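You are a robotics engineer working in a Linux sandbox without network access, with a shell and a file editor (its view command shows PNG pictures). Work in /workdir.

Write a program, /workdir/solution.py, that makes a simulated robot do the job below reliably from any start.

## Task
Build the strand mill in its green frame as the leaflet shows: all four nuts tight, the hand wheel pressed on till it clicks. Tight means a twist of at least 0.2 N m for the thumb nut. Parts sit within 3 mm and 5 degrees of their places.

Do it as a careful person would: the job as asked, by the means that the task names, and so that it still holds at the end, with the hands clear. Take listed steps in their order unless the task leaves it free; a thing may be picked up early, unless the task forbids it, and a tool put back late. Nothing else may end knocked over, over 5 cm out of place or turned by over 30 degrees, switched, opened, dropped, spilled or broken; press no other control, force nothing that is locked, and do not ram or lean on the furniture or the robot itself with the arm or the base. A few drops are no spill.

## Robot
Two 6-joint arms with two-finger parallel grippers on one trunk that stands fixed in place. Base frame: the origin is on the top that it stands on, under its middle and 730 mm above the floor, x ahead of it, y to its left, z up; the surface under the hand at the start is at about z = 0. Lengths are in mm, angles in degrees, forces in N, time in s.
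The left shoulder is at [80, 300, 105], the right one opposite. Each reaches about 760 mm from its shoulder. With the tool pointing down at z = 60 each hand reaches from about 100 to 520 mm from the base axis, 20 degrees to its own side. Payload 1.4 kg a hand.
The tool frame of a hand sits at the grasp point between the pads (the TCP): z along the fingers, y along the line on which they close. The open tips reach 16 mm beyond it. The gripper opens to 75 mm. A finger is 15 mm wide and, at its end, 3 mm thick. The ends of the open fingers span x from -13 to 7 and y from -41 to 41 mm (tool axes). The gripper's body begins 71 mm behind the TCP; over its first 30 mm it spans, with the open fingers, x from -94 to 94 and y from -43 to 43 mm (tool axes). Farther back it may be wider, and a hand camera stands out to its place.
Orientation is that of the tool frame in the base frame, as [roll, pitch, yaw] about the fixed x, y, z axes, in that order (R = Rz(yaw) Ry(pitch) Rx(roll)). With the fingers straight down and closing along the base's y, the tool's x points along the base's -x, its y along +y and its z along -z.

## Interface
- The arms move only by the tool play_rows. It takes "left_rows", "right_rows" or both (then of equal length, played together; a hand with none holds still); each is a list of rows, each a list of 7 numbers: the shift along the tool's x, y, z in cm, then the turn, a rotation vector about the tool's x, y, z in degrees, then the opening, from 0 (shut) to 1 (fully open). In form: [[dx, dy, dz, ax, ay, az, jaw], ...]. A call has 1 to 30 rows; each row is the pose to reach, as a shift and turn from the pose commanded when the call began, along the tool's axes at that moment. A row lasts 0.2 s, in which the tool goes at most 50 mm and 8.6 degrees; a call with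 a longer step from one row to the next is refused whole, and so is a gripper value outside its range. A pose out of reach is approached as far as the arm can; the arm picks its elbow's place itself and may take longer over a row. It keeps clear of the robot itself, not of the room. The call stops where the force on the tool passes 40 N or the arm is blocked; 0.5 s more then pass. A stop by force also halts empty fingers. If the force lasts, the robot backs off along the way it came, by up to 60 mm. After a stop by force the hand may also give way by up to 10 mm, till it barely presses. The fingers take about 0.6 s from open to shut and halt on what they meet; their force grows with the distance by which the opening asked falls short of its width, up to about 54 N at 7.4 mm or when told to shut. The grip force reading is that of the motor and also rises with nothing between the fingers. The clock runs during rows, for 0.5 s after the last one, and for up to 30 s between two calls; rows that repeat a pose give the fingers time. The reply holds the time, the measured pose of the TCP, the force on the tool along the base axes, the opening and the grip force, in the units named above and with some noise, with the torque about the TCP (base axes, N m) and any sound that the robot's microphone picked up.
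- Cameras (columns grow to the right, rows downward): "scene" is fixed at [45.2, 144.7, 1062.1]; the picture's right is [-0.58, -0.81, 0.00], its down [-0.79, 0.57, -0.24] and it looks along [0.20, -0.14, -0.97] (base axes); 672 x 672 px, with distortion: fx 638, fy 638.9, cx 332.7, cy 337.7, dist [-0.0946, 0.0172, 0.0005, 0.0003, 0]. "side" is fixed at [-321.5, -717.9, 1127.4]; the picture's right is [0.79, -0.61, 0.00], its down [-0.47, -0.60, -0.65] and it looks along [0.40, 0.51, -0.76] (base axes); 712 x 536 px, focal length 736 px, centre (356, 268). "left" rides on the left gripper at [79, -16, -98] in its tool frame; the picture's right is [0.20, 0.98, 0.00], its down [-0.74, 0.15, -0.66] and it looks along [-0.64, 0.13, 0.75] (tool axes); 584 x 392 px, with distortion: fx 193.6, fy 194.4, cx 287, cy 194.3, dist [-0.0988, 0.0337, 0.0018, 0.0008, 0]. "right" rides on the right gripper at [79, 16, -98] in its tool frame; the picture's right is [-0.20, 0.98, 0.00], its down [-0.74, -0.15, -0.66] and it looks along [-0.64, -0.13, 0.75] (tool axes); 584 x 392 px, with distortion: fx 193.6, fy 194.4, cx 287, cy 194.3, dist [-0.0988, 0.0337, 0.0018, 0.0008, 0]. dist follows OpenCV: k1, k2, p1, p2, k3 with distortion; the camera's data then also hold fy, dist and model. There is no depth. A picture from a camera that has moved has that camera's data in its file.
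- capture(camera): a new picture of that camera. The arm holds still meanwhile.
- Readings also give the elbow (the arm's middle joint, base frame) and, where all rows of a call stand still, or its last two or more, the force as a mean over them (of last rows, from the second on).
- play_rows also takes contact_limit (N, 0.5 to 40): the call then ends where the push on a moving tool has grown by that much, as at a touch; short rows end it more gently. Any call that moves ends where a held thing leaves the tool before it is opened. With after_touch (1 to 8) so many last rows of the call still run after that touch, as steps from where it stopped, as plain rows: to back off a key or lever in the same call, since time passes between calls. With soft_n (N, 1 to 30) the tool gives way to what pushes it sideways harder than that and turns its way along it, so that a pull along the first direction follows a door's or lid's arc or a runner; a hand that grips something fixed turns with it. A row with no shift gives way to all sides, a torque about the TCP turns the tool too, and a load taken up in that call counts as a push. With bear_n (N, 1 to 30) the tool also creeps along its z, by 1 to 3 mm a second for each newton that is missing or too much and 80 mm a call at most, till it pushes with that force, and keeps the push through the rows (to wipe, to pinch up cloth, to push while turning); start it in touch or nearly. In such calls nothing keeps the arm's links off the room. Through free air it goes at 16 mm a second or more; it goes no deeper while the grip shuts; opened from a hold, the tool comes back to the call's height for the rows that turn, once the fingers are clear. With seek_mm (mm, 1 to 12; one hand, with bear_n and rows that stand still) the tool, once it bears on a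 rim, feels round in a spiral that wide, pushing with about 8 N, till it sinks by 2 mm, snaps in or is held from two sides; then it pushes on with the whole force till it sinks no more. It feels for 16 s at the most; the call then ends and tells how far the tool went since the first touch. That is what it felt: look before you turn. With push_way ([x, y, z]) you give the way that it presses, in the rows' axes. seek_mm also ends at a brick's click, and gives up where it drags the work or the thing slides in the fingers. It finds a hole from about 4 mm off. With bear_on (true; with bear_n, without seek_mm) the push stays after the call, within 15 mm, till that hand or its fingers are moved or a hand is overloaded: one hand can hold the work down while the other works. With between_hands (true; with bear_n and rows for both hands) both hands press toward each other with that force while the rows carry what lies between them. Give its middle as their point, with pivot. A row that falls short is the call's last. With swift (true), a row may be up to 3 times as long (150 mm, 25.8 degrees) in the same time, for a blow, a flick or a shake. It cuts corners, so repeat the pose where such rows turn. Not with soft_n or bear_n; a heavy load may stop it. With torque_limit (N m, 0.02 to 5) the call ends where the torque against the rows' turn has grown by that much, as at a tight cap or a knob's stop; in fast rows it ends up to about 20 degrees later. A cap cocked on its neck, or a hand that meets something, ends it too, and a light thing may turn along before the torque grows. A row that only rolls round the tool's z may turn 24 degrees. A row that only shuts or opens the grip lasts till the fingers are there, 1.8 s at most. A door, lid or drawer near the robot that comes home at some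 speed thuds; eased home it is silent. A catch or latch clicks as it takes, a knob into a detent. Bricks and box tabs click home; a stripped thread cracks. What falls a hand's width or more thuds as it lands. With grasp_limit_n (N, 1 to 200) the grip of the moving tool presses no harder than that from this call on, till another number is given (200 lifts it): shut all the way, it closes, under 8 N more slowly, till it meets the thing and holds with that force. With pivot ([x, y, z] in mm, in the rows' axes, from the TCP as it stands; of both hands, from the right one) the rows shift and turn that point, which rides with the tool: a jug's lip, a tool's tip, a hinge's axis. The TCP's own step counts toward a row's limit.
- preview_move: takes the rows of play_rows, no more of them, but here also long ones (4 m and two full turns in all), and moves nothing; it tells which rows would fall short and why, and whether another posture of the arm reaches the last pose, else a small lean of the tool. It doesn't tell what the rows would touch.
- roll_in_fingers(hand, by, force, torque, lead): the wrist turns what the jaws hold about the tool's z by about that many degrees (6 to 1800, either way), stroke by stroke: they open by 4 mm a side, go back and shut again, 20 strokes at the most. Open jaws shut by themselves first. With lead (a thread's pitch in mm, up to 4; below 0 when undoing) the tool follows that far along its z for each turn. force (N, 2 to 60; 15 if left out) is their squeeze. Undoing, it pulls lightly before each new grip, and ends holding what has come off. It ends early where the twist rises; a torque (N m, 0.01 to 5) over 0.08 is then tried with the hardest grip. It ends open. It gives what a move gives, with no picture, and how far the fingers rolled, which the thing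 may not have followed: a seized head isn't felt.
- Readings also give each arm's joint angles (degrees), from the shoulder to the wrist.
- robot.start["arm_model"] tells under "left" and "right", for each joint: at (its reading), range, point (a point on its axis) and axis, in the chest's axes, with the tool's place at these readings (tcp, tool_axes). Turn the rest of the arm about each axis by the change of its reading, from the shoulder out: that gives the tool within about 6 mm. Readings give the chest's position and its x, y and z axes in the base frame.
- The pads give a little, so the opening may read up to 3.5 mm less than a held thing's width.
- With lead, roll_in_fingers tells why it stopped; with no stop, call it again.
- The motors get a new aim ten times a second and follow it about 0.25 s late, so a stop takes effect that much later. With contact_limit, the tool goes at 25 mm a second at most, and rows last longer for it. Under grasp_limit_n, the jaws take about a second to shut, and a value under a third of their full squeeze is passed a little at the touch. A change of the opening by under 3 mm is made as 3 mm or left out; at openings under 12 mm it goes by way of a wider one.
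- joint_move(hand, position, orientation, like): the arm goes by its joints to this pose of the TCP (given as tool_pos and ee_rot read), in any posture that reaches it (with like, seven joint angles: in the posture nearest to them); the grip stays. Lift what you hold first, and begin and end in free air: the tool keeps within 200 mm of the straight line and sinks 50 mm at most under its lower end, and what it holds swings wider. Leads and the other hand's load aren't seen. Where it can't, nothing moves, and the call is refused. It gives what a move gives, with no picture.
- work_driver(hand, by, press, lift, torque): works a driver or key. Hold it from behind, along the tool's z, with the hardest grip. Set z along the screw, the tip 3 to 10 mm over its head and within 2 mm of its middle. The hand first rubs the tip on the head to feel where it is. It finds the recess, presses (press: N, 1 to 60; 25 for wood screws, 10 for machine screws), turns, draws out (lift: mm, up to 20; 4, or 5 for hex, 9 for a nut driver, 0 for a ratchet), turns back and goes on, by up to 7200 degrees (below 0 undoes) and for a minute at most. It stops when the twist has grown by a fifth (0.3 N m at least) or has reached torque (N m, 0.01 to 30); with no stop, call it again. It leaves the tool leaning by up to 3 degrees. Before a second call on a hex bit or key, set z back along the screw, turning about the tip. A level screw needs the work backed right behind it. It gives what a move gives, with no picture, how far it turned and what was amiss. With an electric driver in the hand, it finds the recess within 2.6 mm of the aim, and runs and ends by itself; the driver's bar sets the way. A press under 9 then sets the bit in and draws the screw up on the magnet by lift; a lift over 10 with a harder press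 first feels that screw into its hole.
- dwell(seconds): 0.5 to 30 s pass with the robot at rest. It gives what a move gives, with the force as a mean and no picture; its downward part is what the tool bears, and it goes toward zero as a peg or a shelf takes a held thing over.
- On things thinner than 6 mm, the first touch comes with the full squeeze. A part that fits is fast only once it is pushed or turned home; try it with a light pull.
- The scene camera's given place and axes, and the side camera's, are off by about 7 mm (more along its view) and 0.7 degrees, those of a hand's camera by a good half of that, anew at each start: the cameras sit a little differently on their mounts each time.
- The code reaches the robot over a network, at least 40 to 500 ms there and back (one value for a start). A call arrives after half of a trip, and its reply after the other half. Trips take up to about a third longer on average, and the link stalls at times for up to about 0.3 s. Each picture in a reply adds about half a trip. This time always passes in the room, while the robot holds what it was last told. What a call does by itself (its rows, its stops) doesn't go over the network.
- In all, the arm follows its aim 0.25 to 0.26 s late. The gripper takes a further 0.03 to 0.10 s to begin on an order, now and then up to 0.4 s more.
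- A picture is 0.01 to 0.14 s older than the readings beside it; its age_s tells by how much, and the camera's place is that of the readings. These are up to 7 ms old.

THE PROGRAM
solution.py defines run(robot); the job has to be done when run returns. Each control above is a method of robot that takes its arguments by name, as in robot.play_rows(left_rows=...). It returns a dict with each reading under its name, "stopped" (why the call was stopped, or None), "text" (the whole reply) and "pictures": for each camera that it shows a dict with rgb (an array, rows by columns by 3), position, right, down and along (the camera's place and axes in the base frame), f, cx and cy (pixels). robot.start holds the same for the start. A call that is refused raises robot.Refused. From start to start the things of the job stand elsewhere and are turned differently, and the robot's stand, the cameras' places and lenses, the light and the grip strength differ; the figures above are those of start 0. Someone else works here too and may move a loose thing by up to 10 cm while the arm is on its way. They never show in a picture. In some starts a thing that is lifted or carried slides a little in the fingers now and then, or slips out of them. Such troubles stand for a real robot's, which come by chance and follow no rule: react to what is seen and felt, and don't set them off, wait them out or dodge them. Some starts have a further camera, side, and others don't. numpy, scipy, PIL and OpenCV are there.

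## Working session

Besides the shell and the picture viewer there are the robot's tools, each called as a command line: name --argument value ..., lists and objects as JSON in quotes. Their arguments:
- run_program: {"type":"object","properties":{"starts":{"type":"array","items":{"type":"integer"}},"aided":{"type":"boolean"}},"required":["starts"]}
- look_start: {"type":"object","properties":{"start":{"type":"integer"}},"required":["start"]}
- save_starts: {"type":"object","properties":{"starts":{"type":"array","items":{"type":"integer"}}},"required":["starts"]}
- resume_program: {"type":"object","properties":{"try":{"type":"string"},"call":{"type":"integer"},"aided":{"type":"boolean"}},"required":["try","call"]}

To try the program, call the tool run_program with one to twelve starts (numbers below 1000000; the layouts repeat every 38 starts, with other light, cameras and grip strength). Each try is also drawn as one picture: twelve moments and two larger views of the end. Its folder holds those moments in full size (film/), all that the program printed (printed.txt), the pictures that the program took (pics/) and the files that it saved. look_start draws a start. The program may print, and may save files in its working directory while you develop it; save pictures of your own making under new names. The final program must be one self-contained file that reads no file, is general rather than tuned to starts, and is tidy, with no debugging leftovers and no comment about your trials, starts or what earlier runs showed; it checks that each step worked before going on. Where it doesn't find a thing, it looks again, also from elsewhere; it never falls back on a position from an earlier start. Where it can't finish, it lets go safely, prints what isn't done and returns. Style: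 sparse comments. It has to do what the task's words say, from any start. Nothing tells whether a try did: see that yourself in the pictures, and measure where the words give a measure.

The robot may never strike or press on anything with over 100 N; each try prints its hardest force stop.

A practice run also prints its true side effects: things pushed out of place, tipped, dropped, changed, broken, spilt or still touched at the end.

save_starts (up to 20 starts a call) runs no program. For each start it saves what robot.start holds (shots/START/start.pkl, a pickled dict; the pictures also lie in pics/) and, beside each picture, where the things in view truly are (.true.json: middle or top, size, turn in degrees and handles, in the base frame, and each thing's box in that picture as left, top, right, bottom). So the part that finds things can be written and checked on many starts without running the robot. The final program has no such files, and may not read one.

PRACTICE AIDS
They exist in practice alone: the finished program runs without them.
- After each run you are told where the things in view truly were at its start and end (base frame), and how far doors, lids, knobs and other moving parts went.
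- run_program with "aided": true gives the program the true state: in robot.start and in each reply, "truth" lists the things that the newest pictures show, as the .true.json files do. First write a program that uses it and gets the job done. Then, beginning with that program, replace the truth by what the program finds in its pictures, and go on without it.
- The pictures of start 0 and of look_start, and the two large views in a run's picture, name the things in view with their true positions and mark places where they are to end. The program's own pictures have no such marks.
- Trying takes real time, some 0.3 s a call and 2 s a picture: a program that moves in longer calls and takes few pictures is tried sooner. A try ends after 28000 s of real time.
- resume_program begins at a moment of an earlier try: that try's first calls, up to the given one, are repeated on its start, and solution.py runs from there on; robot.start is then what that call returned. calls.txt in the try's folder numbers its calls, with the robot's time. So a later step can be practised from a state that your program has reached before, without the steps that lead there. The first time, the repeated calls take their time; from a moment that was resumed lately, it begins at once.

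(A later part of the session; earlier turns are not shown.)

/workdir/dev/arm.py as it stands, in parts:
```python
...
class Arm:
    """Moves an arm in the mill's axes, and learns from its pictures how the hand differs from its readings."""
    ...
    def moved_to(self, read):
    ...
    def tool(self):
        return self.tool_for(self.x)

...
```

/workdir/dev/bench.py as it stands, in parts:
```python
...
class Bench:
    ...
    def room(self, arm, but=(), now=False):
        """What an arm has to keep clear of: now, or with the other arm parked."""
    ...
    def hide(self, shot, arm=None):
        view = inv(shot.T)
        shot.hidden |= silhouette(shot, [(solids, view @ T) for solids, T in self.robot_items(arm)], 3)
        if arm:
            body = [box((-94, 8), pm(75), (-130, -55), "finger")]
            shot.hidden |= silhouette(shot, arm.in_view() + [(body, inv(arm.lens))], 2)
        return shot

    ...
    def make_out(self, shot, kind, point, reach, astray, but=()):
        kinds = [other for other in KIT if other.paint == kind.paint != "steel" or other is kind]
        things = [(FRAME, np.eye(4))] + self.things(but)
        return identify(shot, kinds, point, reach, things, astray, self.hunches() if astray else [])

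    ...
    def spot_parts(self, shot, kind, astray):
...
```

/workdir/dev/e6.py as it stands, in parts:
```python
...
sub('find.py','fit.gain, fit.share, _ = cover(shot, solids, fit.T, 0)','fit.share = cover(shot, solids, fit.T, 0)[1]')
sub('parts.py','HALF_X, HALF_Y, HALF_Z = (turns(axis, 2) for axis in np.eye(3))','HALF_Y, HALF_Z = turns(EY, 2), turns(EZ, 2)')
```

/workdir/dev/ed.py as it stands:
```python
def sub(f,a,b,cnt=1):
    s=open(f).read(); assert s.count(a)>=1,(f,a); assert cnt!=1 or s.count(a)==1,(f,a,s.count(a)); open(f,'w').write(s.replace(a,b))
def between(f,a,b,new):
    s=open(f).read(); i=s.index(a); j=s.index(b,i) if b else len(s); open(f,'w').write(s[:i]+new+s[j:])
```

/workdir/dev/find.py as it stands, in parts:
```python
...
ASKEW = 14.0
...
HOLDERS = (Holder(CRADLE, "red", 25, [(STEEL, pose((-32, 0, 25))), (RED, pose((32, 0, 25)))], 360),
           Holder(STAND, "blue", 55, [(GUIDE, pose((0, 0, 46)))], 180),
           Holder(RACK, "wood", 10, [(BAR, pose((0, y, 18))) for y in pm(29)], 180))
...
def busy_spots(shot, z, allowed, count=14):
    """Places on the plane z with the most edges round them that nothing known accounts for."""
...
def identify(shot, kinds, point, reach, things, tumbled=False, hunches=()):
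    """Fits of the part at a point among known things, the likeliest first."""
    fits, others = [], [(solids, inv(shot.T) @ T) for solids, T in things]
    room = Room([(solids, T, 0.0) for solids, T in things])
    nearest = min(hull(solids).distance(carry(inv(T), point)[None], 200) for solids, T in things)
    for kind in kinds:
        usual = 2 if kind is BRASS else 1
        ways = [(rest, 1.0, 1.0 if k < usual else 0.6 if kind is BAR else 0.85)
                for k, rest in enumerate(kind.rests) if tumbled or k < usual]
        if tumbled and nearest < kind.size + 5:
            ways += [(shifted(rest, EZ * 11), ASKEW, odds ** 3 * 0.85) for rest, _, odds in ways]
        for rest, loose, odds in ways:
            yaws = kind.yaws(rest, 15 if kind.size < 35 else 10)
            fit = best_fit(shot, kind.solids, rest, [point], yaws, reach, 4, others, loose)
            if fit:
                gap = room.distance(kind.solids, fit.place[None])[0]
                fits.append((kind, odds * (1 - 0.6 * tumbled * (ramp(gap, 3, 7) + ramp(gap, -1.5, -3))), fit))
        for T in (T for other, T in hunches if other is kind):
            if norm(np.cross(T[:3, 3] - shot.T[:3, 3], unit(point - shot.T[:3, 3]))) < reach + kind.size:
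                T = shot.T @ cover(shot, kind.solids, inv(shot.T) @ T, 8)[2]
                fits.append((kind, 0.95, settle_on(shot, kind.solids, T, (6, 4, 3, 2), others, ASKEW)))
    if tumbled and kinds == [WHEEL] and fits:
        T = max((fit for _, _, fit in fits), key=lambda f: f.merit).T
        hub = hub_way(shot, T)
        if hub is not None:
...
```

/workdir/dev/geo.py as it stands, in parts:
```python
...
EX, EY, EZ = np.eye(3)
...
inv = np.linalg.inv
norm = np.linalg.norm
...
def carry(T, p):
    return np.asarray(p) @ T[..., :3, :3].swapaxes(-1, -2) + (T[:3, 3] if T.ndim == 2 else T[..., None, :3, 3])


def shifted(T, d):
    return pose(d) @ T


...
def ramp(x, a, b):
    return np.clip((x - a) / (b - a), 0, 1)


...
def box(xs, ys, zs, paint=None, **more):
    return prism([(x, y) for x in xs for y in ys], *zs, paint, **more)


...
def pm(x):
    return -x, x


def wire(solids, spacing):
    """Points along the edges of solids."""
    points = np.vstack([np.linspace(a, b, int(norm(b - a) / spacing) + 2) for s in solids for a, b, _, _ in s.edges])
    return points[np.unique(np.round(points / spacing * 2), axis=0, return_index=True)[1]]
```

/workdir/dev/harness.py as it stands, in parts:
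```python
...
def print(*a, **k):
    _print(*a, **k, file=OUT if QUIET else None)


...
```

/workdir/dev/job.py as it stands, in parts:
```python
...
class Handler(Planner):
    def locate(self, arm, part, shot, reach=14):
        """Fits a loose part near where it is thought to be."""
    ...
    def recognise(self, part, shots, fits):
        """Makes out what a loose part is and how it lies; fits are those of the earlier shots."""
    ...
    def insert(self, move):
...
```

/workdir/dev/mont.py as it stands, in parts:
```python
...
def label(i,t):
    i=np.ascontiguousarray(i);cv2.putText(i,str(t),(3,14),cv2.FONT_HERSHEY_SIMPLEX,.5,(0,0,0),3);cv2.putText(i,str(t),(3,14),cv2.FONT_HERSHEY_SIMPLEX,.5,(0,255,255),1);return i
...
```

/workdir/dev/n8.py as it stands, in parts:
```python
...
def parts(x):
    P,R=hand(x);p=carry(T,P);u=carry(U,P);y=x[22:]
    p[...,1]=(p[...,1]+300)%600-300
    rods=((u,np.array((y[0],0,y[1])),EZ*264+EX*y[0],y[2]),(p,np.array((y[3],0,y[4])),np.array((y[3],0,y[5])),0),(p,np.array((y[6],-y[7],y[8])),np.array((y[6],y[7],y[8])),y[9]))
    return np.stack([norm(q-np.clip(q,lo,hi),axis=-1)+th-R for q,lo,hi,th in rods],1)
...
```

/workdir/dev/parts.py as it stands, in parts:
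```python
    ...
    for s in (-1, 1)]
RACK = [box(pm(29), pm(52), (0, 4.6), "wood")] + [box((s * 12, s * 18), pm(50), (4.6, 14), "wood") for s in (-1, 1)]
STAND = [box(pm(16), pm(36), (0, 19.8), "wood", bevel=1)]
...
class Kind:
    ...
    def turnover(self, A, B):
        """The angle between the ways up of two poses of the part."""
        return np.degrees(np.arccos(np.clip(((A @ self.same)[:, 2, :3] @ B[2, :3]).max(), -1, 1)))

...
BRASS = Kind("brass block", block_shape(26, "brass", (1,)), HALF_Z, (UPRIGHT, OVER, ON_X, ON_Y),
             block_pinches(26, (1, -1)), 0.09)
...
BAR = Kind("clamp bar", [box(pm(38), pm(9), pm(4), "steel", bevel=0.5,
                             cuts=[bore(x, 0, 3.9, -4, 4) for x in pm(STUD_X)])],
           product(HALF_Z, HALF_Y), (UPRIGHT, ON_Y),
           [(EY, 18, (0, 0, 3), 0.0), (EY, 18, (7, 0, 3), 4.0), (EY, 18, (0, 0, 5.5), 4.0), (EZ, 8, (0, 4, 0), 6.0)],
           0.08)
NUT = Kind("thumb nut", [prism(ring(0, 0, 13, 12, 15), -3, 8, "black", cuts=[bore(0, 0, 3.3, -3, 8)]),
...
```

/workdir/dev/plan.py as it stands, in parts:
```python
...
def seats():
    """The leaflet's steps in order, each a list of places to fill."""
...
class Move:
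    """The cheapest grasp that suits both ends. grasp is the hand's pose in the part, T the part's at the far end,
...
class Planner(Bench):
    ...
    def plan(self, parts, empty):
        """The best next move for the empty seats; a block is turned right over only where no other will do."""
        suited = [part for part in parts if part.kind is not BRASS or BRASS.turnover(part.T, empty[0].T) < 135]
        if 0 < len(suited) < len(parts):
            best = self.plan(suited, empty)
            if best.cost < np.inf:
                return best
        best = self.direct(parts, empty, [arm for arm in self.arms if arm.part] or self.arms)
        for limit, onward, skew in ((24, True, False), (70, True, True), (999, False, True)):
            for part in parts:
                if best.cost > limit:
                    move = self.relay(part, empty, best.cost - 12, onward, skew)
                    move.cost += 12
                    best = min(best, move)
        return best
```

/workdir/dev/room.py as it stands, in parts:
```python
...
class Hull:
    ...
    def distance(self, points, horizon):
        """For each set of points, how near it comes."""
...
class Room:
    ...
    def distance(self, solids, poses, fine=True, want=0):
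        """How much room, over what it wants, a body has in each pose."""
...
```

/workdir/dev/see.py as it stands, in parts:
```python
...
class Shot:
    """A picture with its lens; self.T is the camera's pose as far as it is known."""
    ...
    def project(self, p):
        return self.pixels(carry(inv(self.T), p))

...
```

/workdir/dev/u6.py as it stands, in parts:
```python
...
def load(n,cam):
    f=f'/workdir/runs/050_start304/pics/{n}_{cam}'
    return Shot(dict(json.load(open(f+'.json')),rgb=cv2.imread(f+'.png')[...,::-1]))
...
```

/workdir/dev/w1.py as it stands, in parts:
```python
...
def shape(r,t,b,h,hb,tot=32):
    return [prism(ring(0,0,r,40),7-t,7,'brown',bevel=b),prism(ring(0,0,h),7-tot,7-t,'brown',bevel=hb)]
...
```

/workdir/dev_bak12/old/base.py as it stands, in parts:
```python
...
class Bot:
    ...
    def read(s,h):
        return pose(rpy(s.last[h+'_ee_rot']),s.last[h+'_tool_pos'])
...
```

```bash
cd /workdir/dev; cat lib.py dbg.py | head -90; grep -n "^# " ../runs/060_start331/out.txt | tail -9 | tr '\n' ' '; echo; grep -n "^# " ../runs/060_start330/out.txt | tail -9 | tr '\n' ' '; sed -n '/^class Shot/,/^    def pixels/p' see.py; for s in 330 331; do ls ../runs/059_start$s/pics | grep png | sort -n | awk -F_ '$1>385' | sed 's/.png//' | tr '\n' ' '; echo; done
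```

```text
for _f in ['geo','see','parts','chain','room','find','arm','bench','plan','job','harness','dbg']:
    exec(compile(open(f'/workdir/dev/{_f}.py').read(),_f,'exec'))
import pickle,glob,json,sys,time
from mont import mont,label
np.set_printoptions(precision=2,suppress=True,linewidth=200)
class Run:
    def __init__(s,run,st=''):
        s.dir=sorted(glob.glob(f'/workdir/runs/{int(run):03d}_start{st}' if st!='' else f'/workdir/runs/{int(run):03d}_*')+glob.glob(f'/workdir/runs/{int(run):03d}_start{st}_*'))[0]
        log,s.notes,s.check=pickle.load(open(s.dir+'/log.pkl','rb'))
        s.log={n:(name,k,r) for n,name,k,r in log}
    def pic(s,n,cam=None):
        ps=s.log[n][2]['pictures'];p=ps[cam] if cam else list(ps.values())[0]
        return dict(p,rgb=cv2.imdecode(p['rgb'],cv2.IMREAD_UNCHANGED))
    def pics(s,a=1,b=1e9): return [n for n,(name,k,r) in s.log.items() if r['pictures'] and a<=n<=b]
    def job(s,n): return thaw(s.check[n][1])
    def draw(s,n,sc=1,crop=None,tags=None,centre=None,dots=True):
        im=cv2.resize(s.pic(n)['rgb'][...,::-1],None,fx=sc,fy=sc,interpolation=cv2.INTER_CUBIC);allp=[];names=[]
        last={}
        for m,tag,uv,tr,ms,T in s.notes:
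            if m==n and (tags is None or any(t in tag for t in tags)): last[tag]=uv,tr,ms
        for tag,(uv,tr,ms) in last.items():
            if 'frame' not in tag or len(last)==1: allp.append(uv)
            names.append(tag)
            for p,t,m in zip((uv+.5)*sc-.5,tr,ms):
                col=(255,0,0) if t<.03 else (0,0,255) if abs(m)>1 else (0,255,255)
                if dots:cv2.circle(im,tuple(int(x) for x in p*16),9,col,-1,cv2.LINE_AA,4)
        if crop:
            w,h=(crop,crop) if np.isscalar(crop) else crop
            if centre is not None:c=np.array(centre)*sc
            elif allp:p=np.vstack(allp);c=(p.min(0)+p.max(0))/2*sc
            else:c=np.array(im.shape[1::-1])/2
            x=int(np.clip(c[0]-w//2,0,max(0,im.shape[1]-w)));y=int(np.clip(c[1]-h//2,0,max(0,im.shape[0]-h)))
            im=im[y:y+h,x:x+w]
        return label(im,f'{n} '+','.join(names))
def readT(r,h):
    return pose(r[h+'_tool_pos'],Rotation.from_euler('xyz',r[h+'_ee_rot'],degrees=True).as_matrix())
def draw(shot,raw,items,sc=2,crop=None,tag=''):
    im=cv2.resize(raw[...,::-1],None,fx=sc,fy=sc,interpolation=cv2.INTER_CUBIC)
    allp=[]
    for o,T in items:
        uv=shot.pixels(carry(T,o.points));allp.append(uv)
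        tr=getattr(o,'trust',np.ones(len(uv)));ms=o.miss(shot,T) if hasattr(o,'found') else 0*tr
        for p,t,m in zip((uv+.5)*sc-.5,tr,ms):
            col=(255,0,0) if t<.03 else (0,0,255) if abs(m)>1 else (0,255,255)
            cv2.circle(im,tuple(int(x) for x in p*16),10,col,-1,cv2.LINE_AA,4)
    if crop:
        p=np.vstack(allp);c=((p.min(0)+p.max(0))/2*sc).astype(int) if len(p) else shot.size*sc//2
        x=int(np.clip(c[0]-crop//2,0,max(0,im.shape[1]-crop)));y=int(np.clip(c[1]-crop//2,0,max(0,im.shape[0]-crop)))
        im=im[y:y+crop,x:x+crop]
    return label(im,tag)
371:# 330 done t=421 372:# 330 bar t=421 377:# 332 done t=425 378:# 332 bar t=425 403:# 361 done t=453 404:# 361 bar t=453 408:# 363 done t=456 409:# 363 bar t=456 433:# 392 done t=486 
394:# 393 done t=594 395:# 393 bar t=594 401:# 395 done t=598 402:# 395 bar t=598 426:# 424 done t=630 427:# 424 bar t=630 433:# 427 done t=642 434:# 427 bar t=642 459:# 457 done t=675 class Shot:
    """A picture with its lens; self.T is the camera's pose as far as it is known."""

    def __init__(self, picture):
        axes = np.column_stack([picture[k] for k in ("right", "down", "along")])
        u, _, vt = np.linalg.svd(axes)
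        self.T = pose(picture["position"], u @ vt)
        self.focal = np.array([picture["f"], picture.get("fy", picture["f"])])
        self.centre = np.array([picture["cx"], picture["cy"]]) - 0.5
        self.dist = np.array(picture.get("dist", np.zeros(5)), float)
        rgb = np.asarray(picture["rgb"], np.float32)
        self.size = np.array(rgb.shape[1::-1])
        some = rgb[::4, ::4].reshape(-1, 3) + 1
        pale = some[some.min(1) > 0.7 * some.max(1)]
        pale = pale[pale[:, 1] >= 0.55 * np.percentile(pale[:, 1], 90)]
        self.rgb = rgb / np.median(pale, axis=0)
        self.hidden = np.zeros(rgb.shape[:2], bool)

    @cached_property
    def masks(self):
        like = likeness(cv2.GaussianBlur(self.rgb, (0, 0), 0.6))
        return dict(zip(PAINTS, like.astype(np.float32).transpose(2, 0, 1)))

    @cached_property
    def edges(self):
        return edge_field(self.rgb.mean(2))

    def pixels(self, p):
387_right 390_right 394_scene 396_right 398_right 400_right 403_right 405_scene 407_right 409_right 413_scene 416_scene 419_right 421_right 423_right 426_right 428_right 431_right 433_right 435_scene 437_right 439_right 442_scene 445_scene 448_right 450_right 452_right 454_right 457_right 460_right 463_right 465_scene 467_right 469_right 472_scene 475_scene 478_right 480_right 482_right 484_right 486_right 489_right 491_right 494_left 496_left 499_right 501_right 504_right 510_right 512_right 515_left 517_left 519_left 522_left 527_left 534_right 536_right 538_right 541_right 544_right 549_right 551_right 555_left 557_left 
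389_left 397_left 400_left 402_left 404_left 407_left 410_left 414_scene 416_left 418_left 420_left 425_left 427_left 431_left 433_left 437_left 439_left 443_left 445_left 449_left 451_left 455_left 457_left 
```

```bash
cd /workdir/dev; cat > y0.py <<'EOF'
exec(open('lib.py').read())
from PIL import Image
Arm.allows=lambda *a:True
say=print
def picture(st,n):
    p=glob.glob(f'/workdir/runs/059_start{st}/pics/{n:03d}_*.png')[0]
    j=json.load(open(p[:-4]+'.json')); j['rgb']=np.array(Image.open(p).convert('RGB'))
    return p.split('_')[-1][:-4], j
def shot_of(job,st,n,gap=75):
    name,j=picture(st,n); shot=Shot(j); shot.raw=j['rgb']
    if name=='scene':
        shot.T=job.overhead.T; return job.hide(shot), None
    arm=[a for a in job.arms if a.name==name][0]
    arm.gap=gap; arm.moved_to(shot.T@inv(arm.listed_lens)); shot.T=arm.tool@arm.lens
    return job.hide(shot,arm), arm
def overlay(shot,items,tag,centre,sc=3,size=390):
    im=cv2.resize(shot.raw[...,::-1],None,fx=sc,fy=sc,interpolation=cv2.INTER_CUBIC)
    for (solids,T),col in zip(items,[(0,0,255),(255,0,0),(0,255,0),(255,255,0)]):
        for p in (shot.project(carry(T,wire(solids,2.5)))+.5)*sc-.5:
            cv2.circle(im,tuple(int(x) for x in p*16),9,col,-1,cv2.LINE_AA,4)
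    c=(shot.project(centre)*sc).astype(int); x=int(np.clip(c[0]-size//2,0,im.shape[1]-size)); y=int(np.clip(c[1]-size//2,0,im.shape[0]-size))
    return label(im[y:y+size,x:x+size].copy(),tag)
def desc(f): return '%s m%.0f s%.2f h%.2f o%.2f p%s up%s'%('*'*f.askew,f.merit,f.score,f.share,f.odds,f.place[:3,3].round(1),f.place[2,:3].round(2))
EOF
cat > y1.py <<'EOF'
exec(open('y0.py').read())
ims=[]
for st,ck,ns in ((331,363,(416,418,420,425,427,449)),(330,393,(396,398,407,409,510,512))):
    job=Run(60,st).job(ck)
    bars=[p for p in job.parts if p.kind is BAR and p.state=='loose']
    print(st,[(p.T[:3,3],bool(p.holder)) for p in bars], [T[:3,3] for h,T in job.holders.items()])
    gone=bars[0] if len(bars)==1 else min(bars,key=lambda p:p.T[1,3])
    job.parts.remove(gone); job.fallen.add(BAR); job.lost_at=gone.T[:3,3]; job.still=None
    rack=job.holders[HOLDERS[2]]
    for n in ns:
        shot,arm=shot_of(job,st,n)
        t=time.time()
        print('--',n, [p.round() for p in busy_spots(shot,8,lambda p: norm(p-rack[:3,3])<110)])
        k=len(job.parts); job.spot_parts(shot,BAR,True); new=job.parts[k:]; del job.parts[k:]
        point=rack[:3,3]+np.array([0,55,10] if st==331 else [0,15,20])
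        fits=job.make_out(shot,BAR,point,22,True)
        for f in fits[:4]: print('   ',desc(f))
        ims.append(overlay(shot,[(BAR.solids,f.place) for f in fits[:1]]+[(RACK,rack)],f'{st} {n} new{len(new)}',point))
cv2.imwrite('/workdir/m1.png',np.vstack([np.hstack(ims[k:k+4]) for k in range(0,12,4)]))
EOF
python3 y1.py 2>&1 | cut -c1-170
```

```text
331 [(array([  29.62, -155.83,   18.  ]), True)] [array([-51.05, 337.39,   0.  ]), array([  -0.83, -318.72,    0.  ]), array([  29.87, -184.86,    0.  ])]
-- 416 [array([  40., -169.,    8.]), array([  12., -136.,    8.]), array([ 103., -127.,    8.]), array([ 100., -185.,    8.])]
Traceback (most recent call last):
  File "/workdir/dev/y1.py", line 14, in <module>
    k=len(job.parts); job.spot_parts(shot,BAR,True); new=job.parts[k:]; del job.parts[k:]
                      ~~~~~~~~~~~~~~^^^^^^^^^^^^^^^
  File "bench", line 328, in spot_parts
AttributeError: 'NoneType' object has no attribute 'n'
```

View /workdir/m1.png

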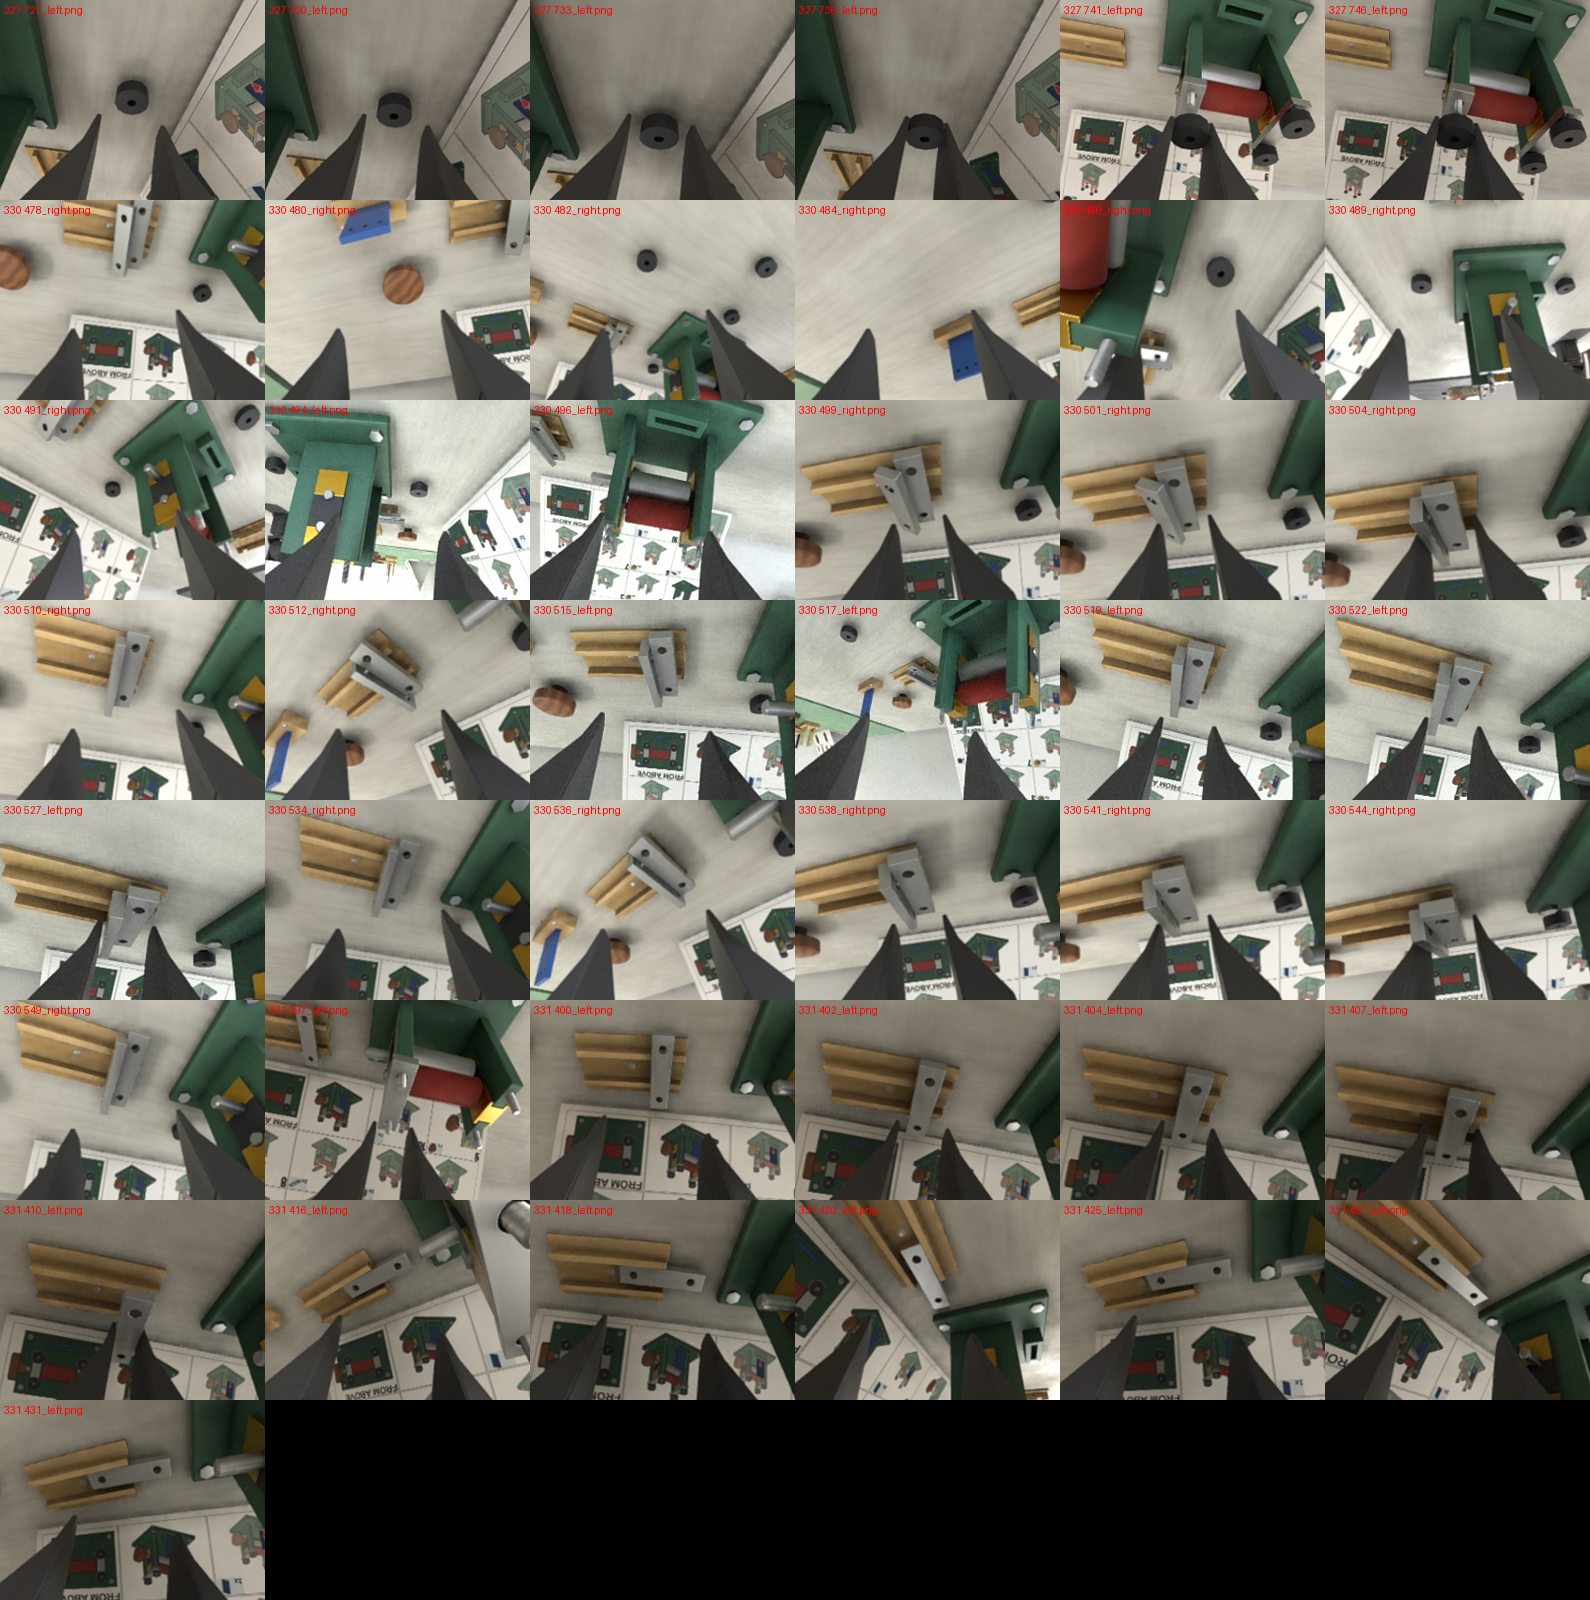

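```bash
cd /workdir/dev; cat >> y0.py <<'EOF'
class Stub: n=0
def load(st,ck):
    job=Run(60,st).job(ck); job.robot=Stub()
    for a in job.arms: a.robot=job.robot
    return job
EOF
sed -i 's/job=Run(60,st).job(ck)/job=load(st,ck)/' y1.py; python3 y1.py 2>&1 | grep -v "^  spot" | cut -c1-130
```

```text
331 [(array([  29.62, -155.83,   18.  ]), True)] [array([-51.05, 337.39,   0.  ]), array([  -0.83, -318.72,    0.  ]), array([  29
-- 416 [array([  40., -169.,    8.]), array([  12., -136.,    8.]), array([ 103., -127.,    8.]), array([ 100., -185.,    8.])]
part clamp bar [  30.22 -140.17    4.  ] 87 1.0 0.41 0.65 0
     m30 s0.39 h0.70 o1.00 p[  31.1 -140.1    4. ] up[0. 0. 1.]
     m20 s0.42 h0.68 o0.60 p[  29.  -140.8    9. ] up[0. 1. 0.]
    * m13 s0.47 h0.65 o0.34 p[  30.9 -140.7    2.4] up[-0.06 -0.06  1.  ]
    * m3 s0.53 h0.68 o0.07 p[  28.7 -139.     8.7] up[-0.13  0.98 -0.13]
-- 418 [array([  42., -172.,    8.]), array([  13., -134.,    8.]), array([ 107., -177.,    8.]), array([  47., -210.,    8.]), ar
part clamp bar [  30.77 -138.62    4.  ] 88 1.0 0.73 0.76 0
     m78 s0.73 h0.77 o1.00 p[  30.8 -138.6    4. ] up[0. 0. 1.]
    * m66 s0.74 h0.77 o0.85 p[  28.2 -138.8    8.4] up[0.01 0.01 1.  ]
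     m34 s0.57 h0.76 o0.60 p[  29.6 -139.1    9. ] up[0. 1. 0.]
    * m4 s0.57 h0.74 o0.07 p[  31.5 -138.9    5.9] up[-0.06  1.    0.01]
-- 420 [array([ 33., -83.,   8.]), array([  41., -163.,    8.]), array([ 103., -169.,    8.]), array([  99., -249.,    8.]), array
part clamp bar [  29.81 -135.13    4.  ] 88 1.0 0.65 0.61 0
     m35 s0.50 h0.40 o1.00 p[  30.2 -126.8    4. ] up[0. 0. 1.]
    * m14 s0.65 h0.60 o0.34 p[  34.  -118.6   -2.9] up[-0.03 -0.28  0.96]
    * m11 s0.54 h0.62 o0.18 p[  26.8 -143.    13.6] up[-0.01  0.99 -0.17]
     m9 s0.26 h0.61 o0.60 p[  29.3 -138.4    9. ] up[0. 1. 0.]
-- 425 [array([  41., -167.,    8.]), array([  12., -137.,    8.]), array([ 102., -182.,    8.]), array([ 103., -126.,    8.]), ar
part clamp bar [  29.76 -139.32    4.  ] 88 1.0 0.70 0.68 0
     m31 s0.54 h0.71 o0.60 p[  28.7 -137.6    9. ] up[0. 1. 0.]
     m31 s0.37 h0.68 o1.00 p[  31.8 -139.5    4. ] up[0. 0. 1.]
    * m22 s0.42 h0.68 o0.55 p[  29.8 -138.6    6.1] up[-0.02 -0.46  0.89]
    * m4 s0.59 h0.69 o0.07 p[  30.8 -138.3    5.3] up[ 0.06  1.   -0.01]
-- 427 [array([ 33., -79.,   8.]), array([  42., -163.,    8.]), array([ 105., -172.,    8.]), array([ 101., -251.,    8.]), array
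part clamp bar [  30.91 -124.68    4.  ] 89 1.0 0.61 0.49 0
     m66 s0.73 h0.81 o1.00 p[  30.6 -135.3    4. ] up[0. 0. 1.]
    * m31 s0.61 h0.62 o0.54 p[  24.4 -136.1   13.5] up[0.09 0.11 0.99]
     m23 s0.46 h0.61 o0.60 p[  29.  -137.3    9. ] up[0. 1. 0.]
    * m3 s0.50 h0.72 o0.07 p[  29.4 -136.3    9.7] up[0.13 0.98 0.13]
-- 449 [array([  41., -168.,    8.]), array([ 102., -181.,    8.]), array([  12., -138.,    8.]), array([  11., -205.,    8.]), ar
part clamp bar [  27.78 -137.64    7.73] 88 1.0 0.71 0.69 0
     m32 s0.38 h0.71 o1.00 p[  31.8 -138.4    4. ] up[0. 0. 1.]
     m27 s0.49 h0.71 o0.60 p[  28.8 -137.1    9. ] up[0. 1. 0.]
    * m24 s0.41 h0.71 o0.61 p[  29.9 -137.6    6. ] up[-0.02 -0.44  0.9 ]
    * m3 s0.47 h0.63 o0.07 p[  31.2 -136.4    5. ] up[-0.01  1.   -0.03]
330 [(array([  30.46, -213.91,   18.  ]), True), (array([  30.33, -155.91,   18.  ]), True)] [array([-49.72, 335.79,   0.  ]), arr
-- 396 [array([   8., -162.,    8.]), array([  45., -186.,    8.]), array([  70., -286.,    8.]), array([ -6., -83.,   8.]), array
part clamp bar [ 181.41 -155.02    4.  ] 90 1.0 0.40 0.36 0
    * m18 s0.60 h0.53 o0.61 p[  31.2 -153.8   16.2] up[ 0.02 -0.01  1.  ]
     m17 s0.55 h0.58 o1.00 p[  41.1 -149.7    4. ] up[0. 0. 1.]
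    * m4 s0.39 h0.34 o0.18 p[  28.5 -150.3   16.1] up[-0.04  1.    0.  ]
     m1 s0.18 h0.14 o0.24 p[  31.6 -155.5    9. ] up[0. 1. 0.]
-- 398 [array([  17., -180.,    8.]), array([  47., -179.,    8.]), array([  18., -233.,    8.]), array([  48., -212.,    8.]), ar
part clamp bar [  33.11 -166.79   19.18] 6 1.0 0.62 0.62 0
    * m12 s0.62 h0.78 o0.37 p[  38.8 -156.     6.4] up[-0.04 -0.08  1.  ]
     m6 s0.40 h0.84 o0.53 p[  38.8 -152.7    4. ] up[0. 0. 1.]
    * m6 s0.68 h0.81 o0.10 p[  40.7 -168.8   21.4] up[-0.02  1.    0.02]
     m2 s0.30 h0.62 o0.24 p[  36.3 -157.4    9. ] up[0. 1. 0.]
-- 407 [array([  17., -180.,    8.]), array([ -3., -83.,   8.]), array([  11., -211.,    8.]), array([  68., -149.,    8.]), array
part clamp bar [ 180.32 -150.36    4.  ] 90 1.0 0.39 0.39 0
     m16 s0.58 h0.35 o1.00 p[  41.4 -147.6    4. ] up[0. 0. 1.]
    * m9 s0.55 h0.37 o0.34 p[  32.1 -152.8   14.6] up[ 0.04 -0.01  1.  ]
     m4 s0.44 h0.41 o0.24 p[  32.6 -147.6    9. ] up[0. 1. 0.]
    * m1 s0.33 h0.42 o0.07 p[  36.3 -152.8   22.6] up[ 0.06  1.   -0.  ]
-- 409 [array([  50., -141.,    8.]), array([  13., -202.,    8.]), array([  47., -199.,    8.]), array([  12., -161.,    8.]), ar
part clamp bar [  37.29 -150.51   24.1 ] 1 -0.1 0.22 0.36 0
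     m4 s0.87 h0.39 o0.73 p[  36.9 -160.7    4. ] up[0. 0. 1.]
    * m1 s0.17 h0.44 o0.34 p[  34.6 -158.9   14.9] up[ 0.   -0.02  1.  ]
    * m1 s0.21 h0.35 o0.17 p[  28.5 -152.6   19.5] up[-0.07  1.    0.07]
     m0 s0.04 h0.44 o0.24 p[  31.2 -157.2    9. ] up[0. 1. 0.]
-- 510 [array([  15., -176.,    8.]), array([  46., -175.,    8.]), array([ -7., -84.,   8.]), array([  12., -212.,    8.]), array
part clamp bar [  41.76 -147.74    4.  ] 4 1.0 0.46 0.52 0
     m18 s0.46 h0.52 o1.00 p[  41.7 -147.8    4. ] up[0. 0. 1.]
    * m8 s0.44 h0.51 o0.34 p[  32.7 -150.6   14.4] up[ 0.04 -0.03  1.  ]
    * m3 s0.57 h0.45 o0.07 p[  39.8 -163.4   21.1] up[ 0.02  1.   -0.03]
     m1 s0.20 h0.39 o0.24 p[  44.1 -161.7    9. ] up[0. 1. 0.]
-- 512 [array([  18., -170.,    8.]), array([  34., -141.,    8.]), array([  68., -160.,    8.]), array([  2., -82.,   8.])]
part clamp bar [  32.7  -151.27   14.91] 5 1.0 0.80 0.50 0
    * m16 s0.80 h0.50 o0.34 p[  32.5 -151.1   15.3] up[0.03 0.01 1.  ]
     m4 s0.35 h0.50 o0.98 p[  36.2 -158.4    4. ] up[0. 0. 1.]
    * m4 s0.45 h0.32 o0.11 p[  24.6 -146.1   23.8] up[-0.14  0.96 -0.22]
     m1 s0.27 h0.42 o0.24 p[  34.9 -153.3    9. ] up[0. 1. 0.]
```

View /workdir/m1.png

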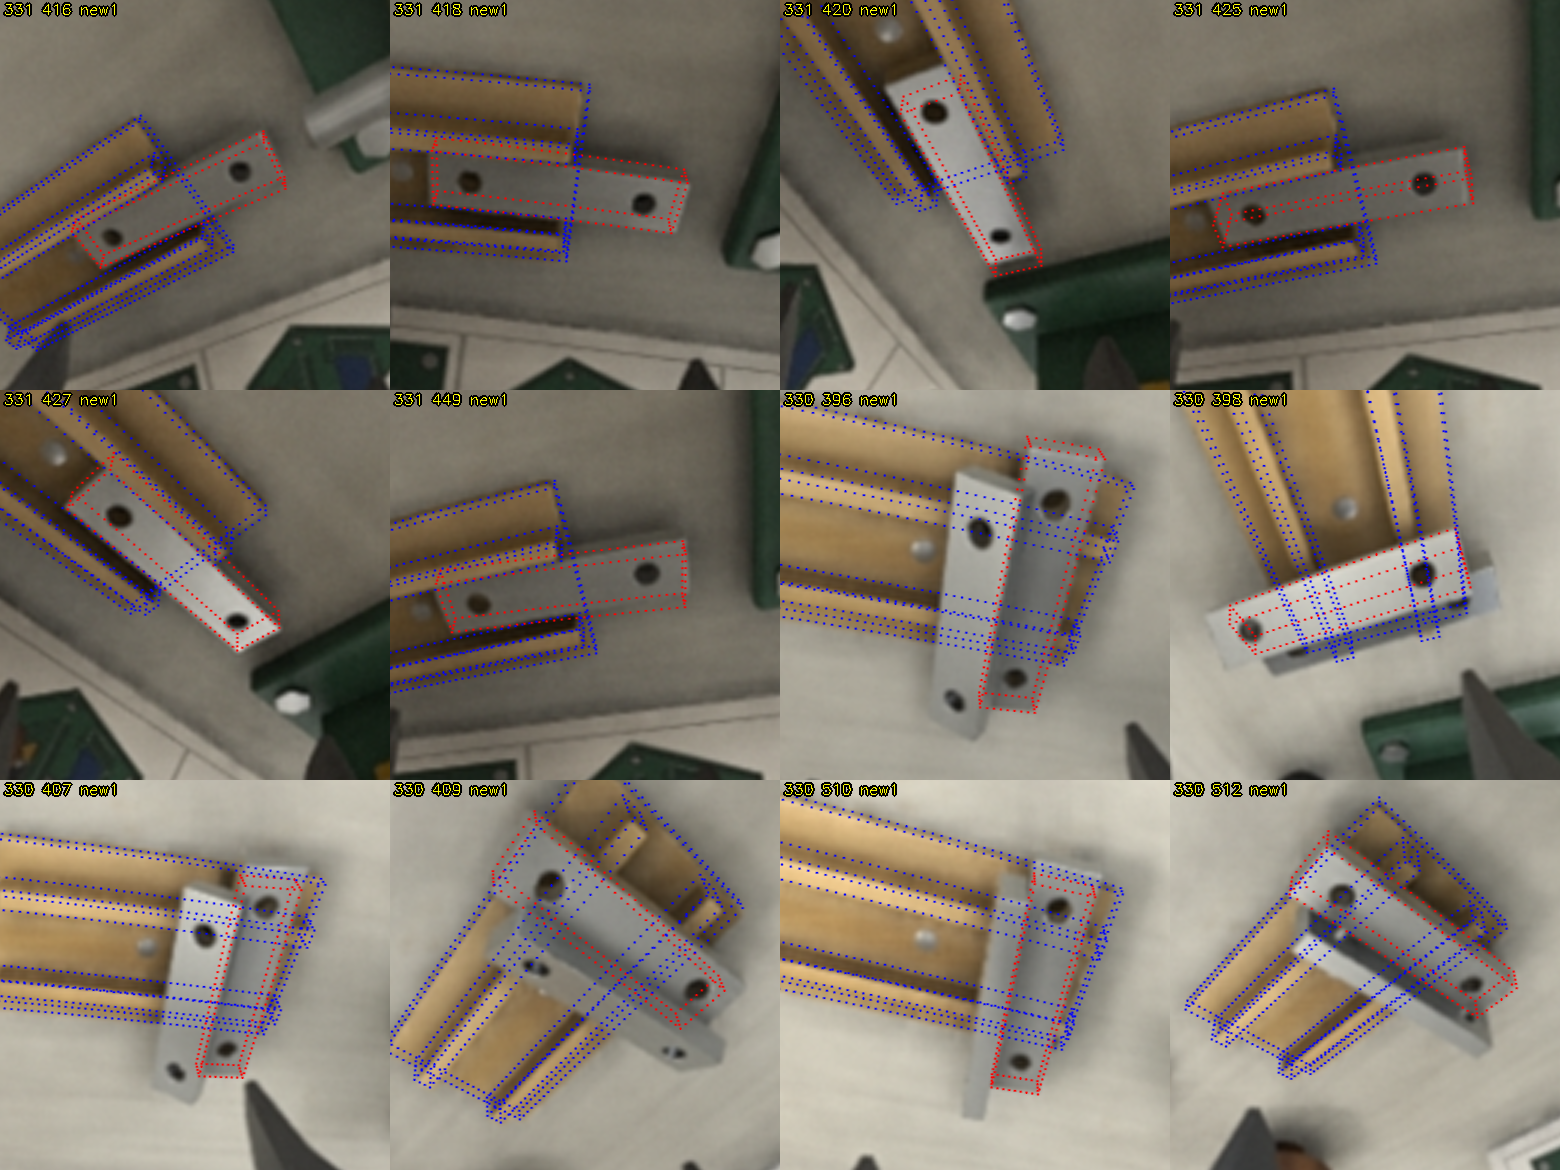

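```bash
cd /workdir/dev; cat > /tmp/e3.py <<'EOF'
import sys; sys.path.insert(0,'/workdir/dev')
from ed import *
sub('parts.py', '''           [(EY, 18, (0, 0, 3), 0.0), (EY, 18, (7, 0, 3), 4.0), (EY, 18, (0, 0, 5.5), 4.0), (EZ, 8, (0, 4, 0), 6.0)],
           0.08)''', '''           [(EY, 18, (x, 0, z), cost) for x, z, cost in ((0, 3, 0), (7, 3, 4), (0, 5.5, 4), (20, 4, 12), (30, 4, 20))]
           + [(EZ, 8, (x, y, 0), cost) for x, y, cost in ((0, 4, 6), (0, 8, 12), (20, 4, 16))], 0.08)''')
sub('find.py', '''        if tumbled and nearest < kind.size + 5:
            ways += [(shifted(rest, EZ * 11), ASKEW, odds ** 3 * 0.85) for rest, _, odds in ways]
''', '''        raised = [(shifted(rest, EZ * 11), ASKEW, odds ** 3 * 0.85) for rest, _, odds in ways]
        if kind is BAR and any(solids is RACK and norm(T[:3, 3] - point) < 80 for solids, T in things):
            raised += [(shifted(rest, EZ * z), 1.0, odds) for rest, _, odds in ways for z in RACK_DECKS]
        if tumbled and nearest < kind.size + 5:
            ways += raised
''')
sub('find.py', '''                gap = room.distance(kind.solids, fit.place[None])[0]
                fits.append((kind, odds * (1 - 0.6 * tumbled * (ramp(gap, 3, 7) + ramp(gap, -1.5, -3))), fit))''',
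'''                gap, lifted = room.distance(kind.solids, np.array([fit.place, shifted(fit.place, EZ * 2.3)]))
                unsound = max(ramp(gap, 3, 7), ramp(gap, -1.5, -3), ramp(lifted, -1, -2))
                fits.append((kind, odds * (1 - 0.6 * tumbled * unsound), fit))''')
sub('parts.py', '''RACK = [box(pm(29), pm(52), (0, 4.6), "wood")] + [box((s * 12, s * 18), pm(50), (4.6, 14), "wood") for s in (-1, 1)]''',
'''RACK_DECKS = 4.6, 14
RACK = [box(pm(29), pm(52), (0, 4.6), "wood")] + [box((s * 12, s * 18), pm(50), RACK_DECKS, "wood") for s in (-1, 1)]''')
sub('plan.py', '''        """The best next move for the empty seats; a block is turned right over only where no other will do."""
        suited = [part for part in parts if part.kind is not BRASS or BRASS.turnover(part.T, empty[0].T) < 135]
''', '''        """The best next move for the empty seats. A holder is emptied from the frame's side, and a block is turned
        right over only where no other will do."""
        first = min((part for part in parts if part.holder), key=lambda part: norm(part.T[:2, 3]), default=None)
        suited = [part for part in parts if (part is first or not part.holder)
                  and (part.kind is not BRASS or BRASS.turnover(part.T, empty[0].T) < 135)]
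''')
EOF
python3 /tmp/e3.py; cat > y2.py <<'EOF'
exec(open('y0.py').read())
import builtins
_p=builtins.print
ims=[]
for st,ck,groups in ((331,363,((418,420),(425,427),(449,451))),(330,393,((396,398),(407,409),(510,512)))):
  for ns in groups:
    job=load(st,ck); job.empty=[s for s in job.steps[5] if not s.part]
    bars=[p for p in job.parts if p.kind is BAR and p.state=='loose']
    gone=bars[0] if len(bars)==1 else min(bars,key=lambda p:p.T[1,3])
    job.parts.remove(gone); job.fallen.add(BAR); job.lost_at=gone.T[:3,3]; job.still=None
    rack=job.holders[HOLDERS[2]]
    shot,arm=shot_of(job,st,ns[0]); k=len(job.parts); job.spot_parts(shot,BAR,True)
    new=job.parts[k:]
    if not new or norm(new[0].T[:3,3]-rack[:3,3])>80: _p('== not spotted',st,ns); continue
    part=new[0]; shots=[];fits=[]
    for n in ns:
        shot,arm=shot_of(job,st,n); shots.append(shot); ok=job.recognise(part,shots,fits)
    loc=job.locate(arm,part,shot,4)
    _p('==',st,ns,ok,loc,part.T[:3,3].round(1),part.T[2,:3].round(2),part.askew)
    ims+= [overlay(s,[(BAR.solids,part.T)],f'{st} {n}',part.T[:3,3],size=380) for s,n in zip(shots,ns)]
    for a in job.arms: a.q=a.parked.copy()
    t=time.time(); m=job.plan([part],job.empty) if ns[0] in (418,425,510) else Move()
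    _p('== plan',m.cost,m.cost<np.inf and (m.arm.name,m.seat and m.seat.name,m.width,(m.grasp@[0,0,10,1])[:3].round(1)),'%.0fs'%(time.time()-t))
while len(ims)%4: ims.append(0*ims[0])
cv2.imwrite('/workdir/m1.png',np.vstack([np.hstack(ims[k:k+4]) for k in range(0,len(ims),4)]))
EOF
timeout 400 python3 y2.py 2>&1 | grep "^==\|^part\|Error\|line " | cut -c1-150
```

```text
part clamp bar [  28.26 -139.78    8.6 ] 88 1.0 0.69 0.77 0
  File "/workdir/dev/y2.py", line 18, in <module>
  File "job", line 23, in locate
  File "harness", line 95, in NOTE
IndexError: list index out of range
```

```bash
cd /workdir/dev; echo "NOTE=lambda *a:None" >> y0.py; timeout 500 python3 y2.py 2>&1 | grep "^==\|^part\|Error\|line " | cut -c1-150
```

```text
part clamp bar [  28.26 -139.78    8.6 ] 88 1.0 0.69 0.77 0
== 331 (418, 420) True True [  27.9 -138.6    8.6] [0. 0. 1.] False
== plan 19.649944929958128 ('left', 'left clamp bar', np.int64(18), array([20., -0.,  4.])) 0s
part clamp bar [  21.88 -136.77   18.  ] 88 1.0 0.66 0.66 0
== 331 (425, 427) True True [  27.9 -137.9    8.6] [0. 0. 1.] False
== plan 18.938435686071525 ('left', 'left clamp bar', np.int64(18), array([20.,  0.,  4.])) 0s
part clamp bar [  22.03 -135.9    18.  ] 88 1.0 0.67 0.67 0
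== 331 (449, 451) True True [  27.8 -138.6    8.6] [0. 0. 1.] False
== plan inf False 0s
part clamp bar [ 181.41 -155.02    4.  ] 90 1.0 0.40 0.36 0
== not spotted 330 (396, 398)
part clamp bar [ 180.99 -150.62    4.  ] 90 1.0 0.38 0.39 0
== not spotted 330 (407, 409)
part clamp bar [  30.33 -150.51   18.  ] 4 1.0 0.41 0.46 0
== 330 (510, 512) True True [  31.4 -150.4   16.9] [0.01 0.01 1.  ] True
== plan 8.447509260733106 ('right', 'right clamp bar', np.int64(18), array([0., 0., 3.])) 0s
```

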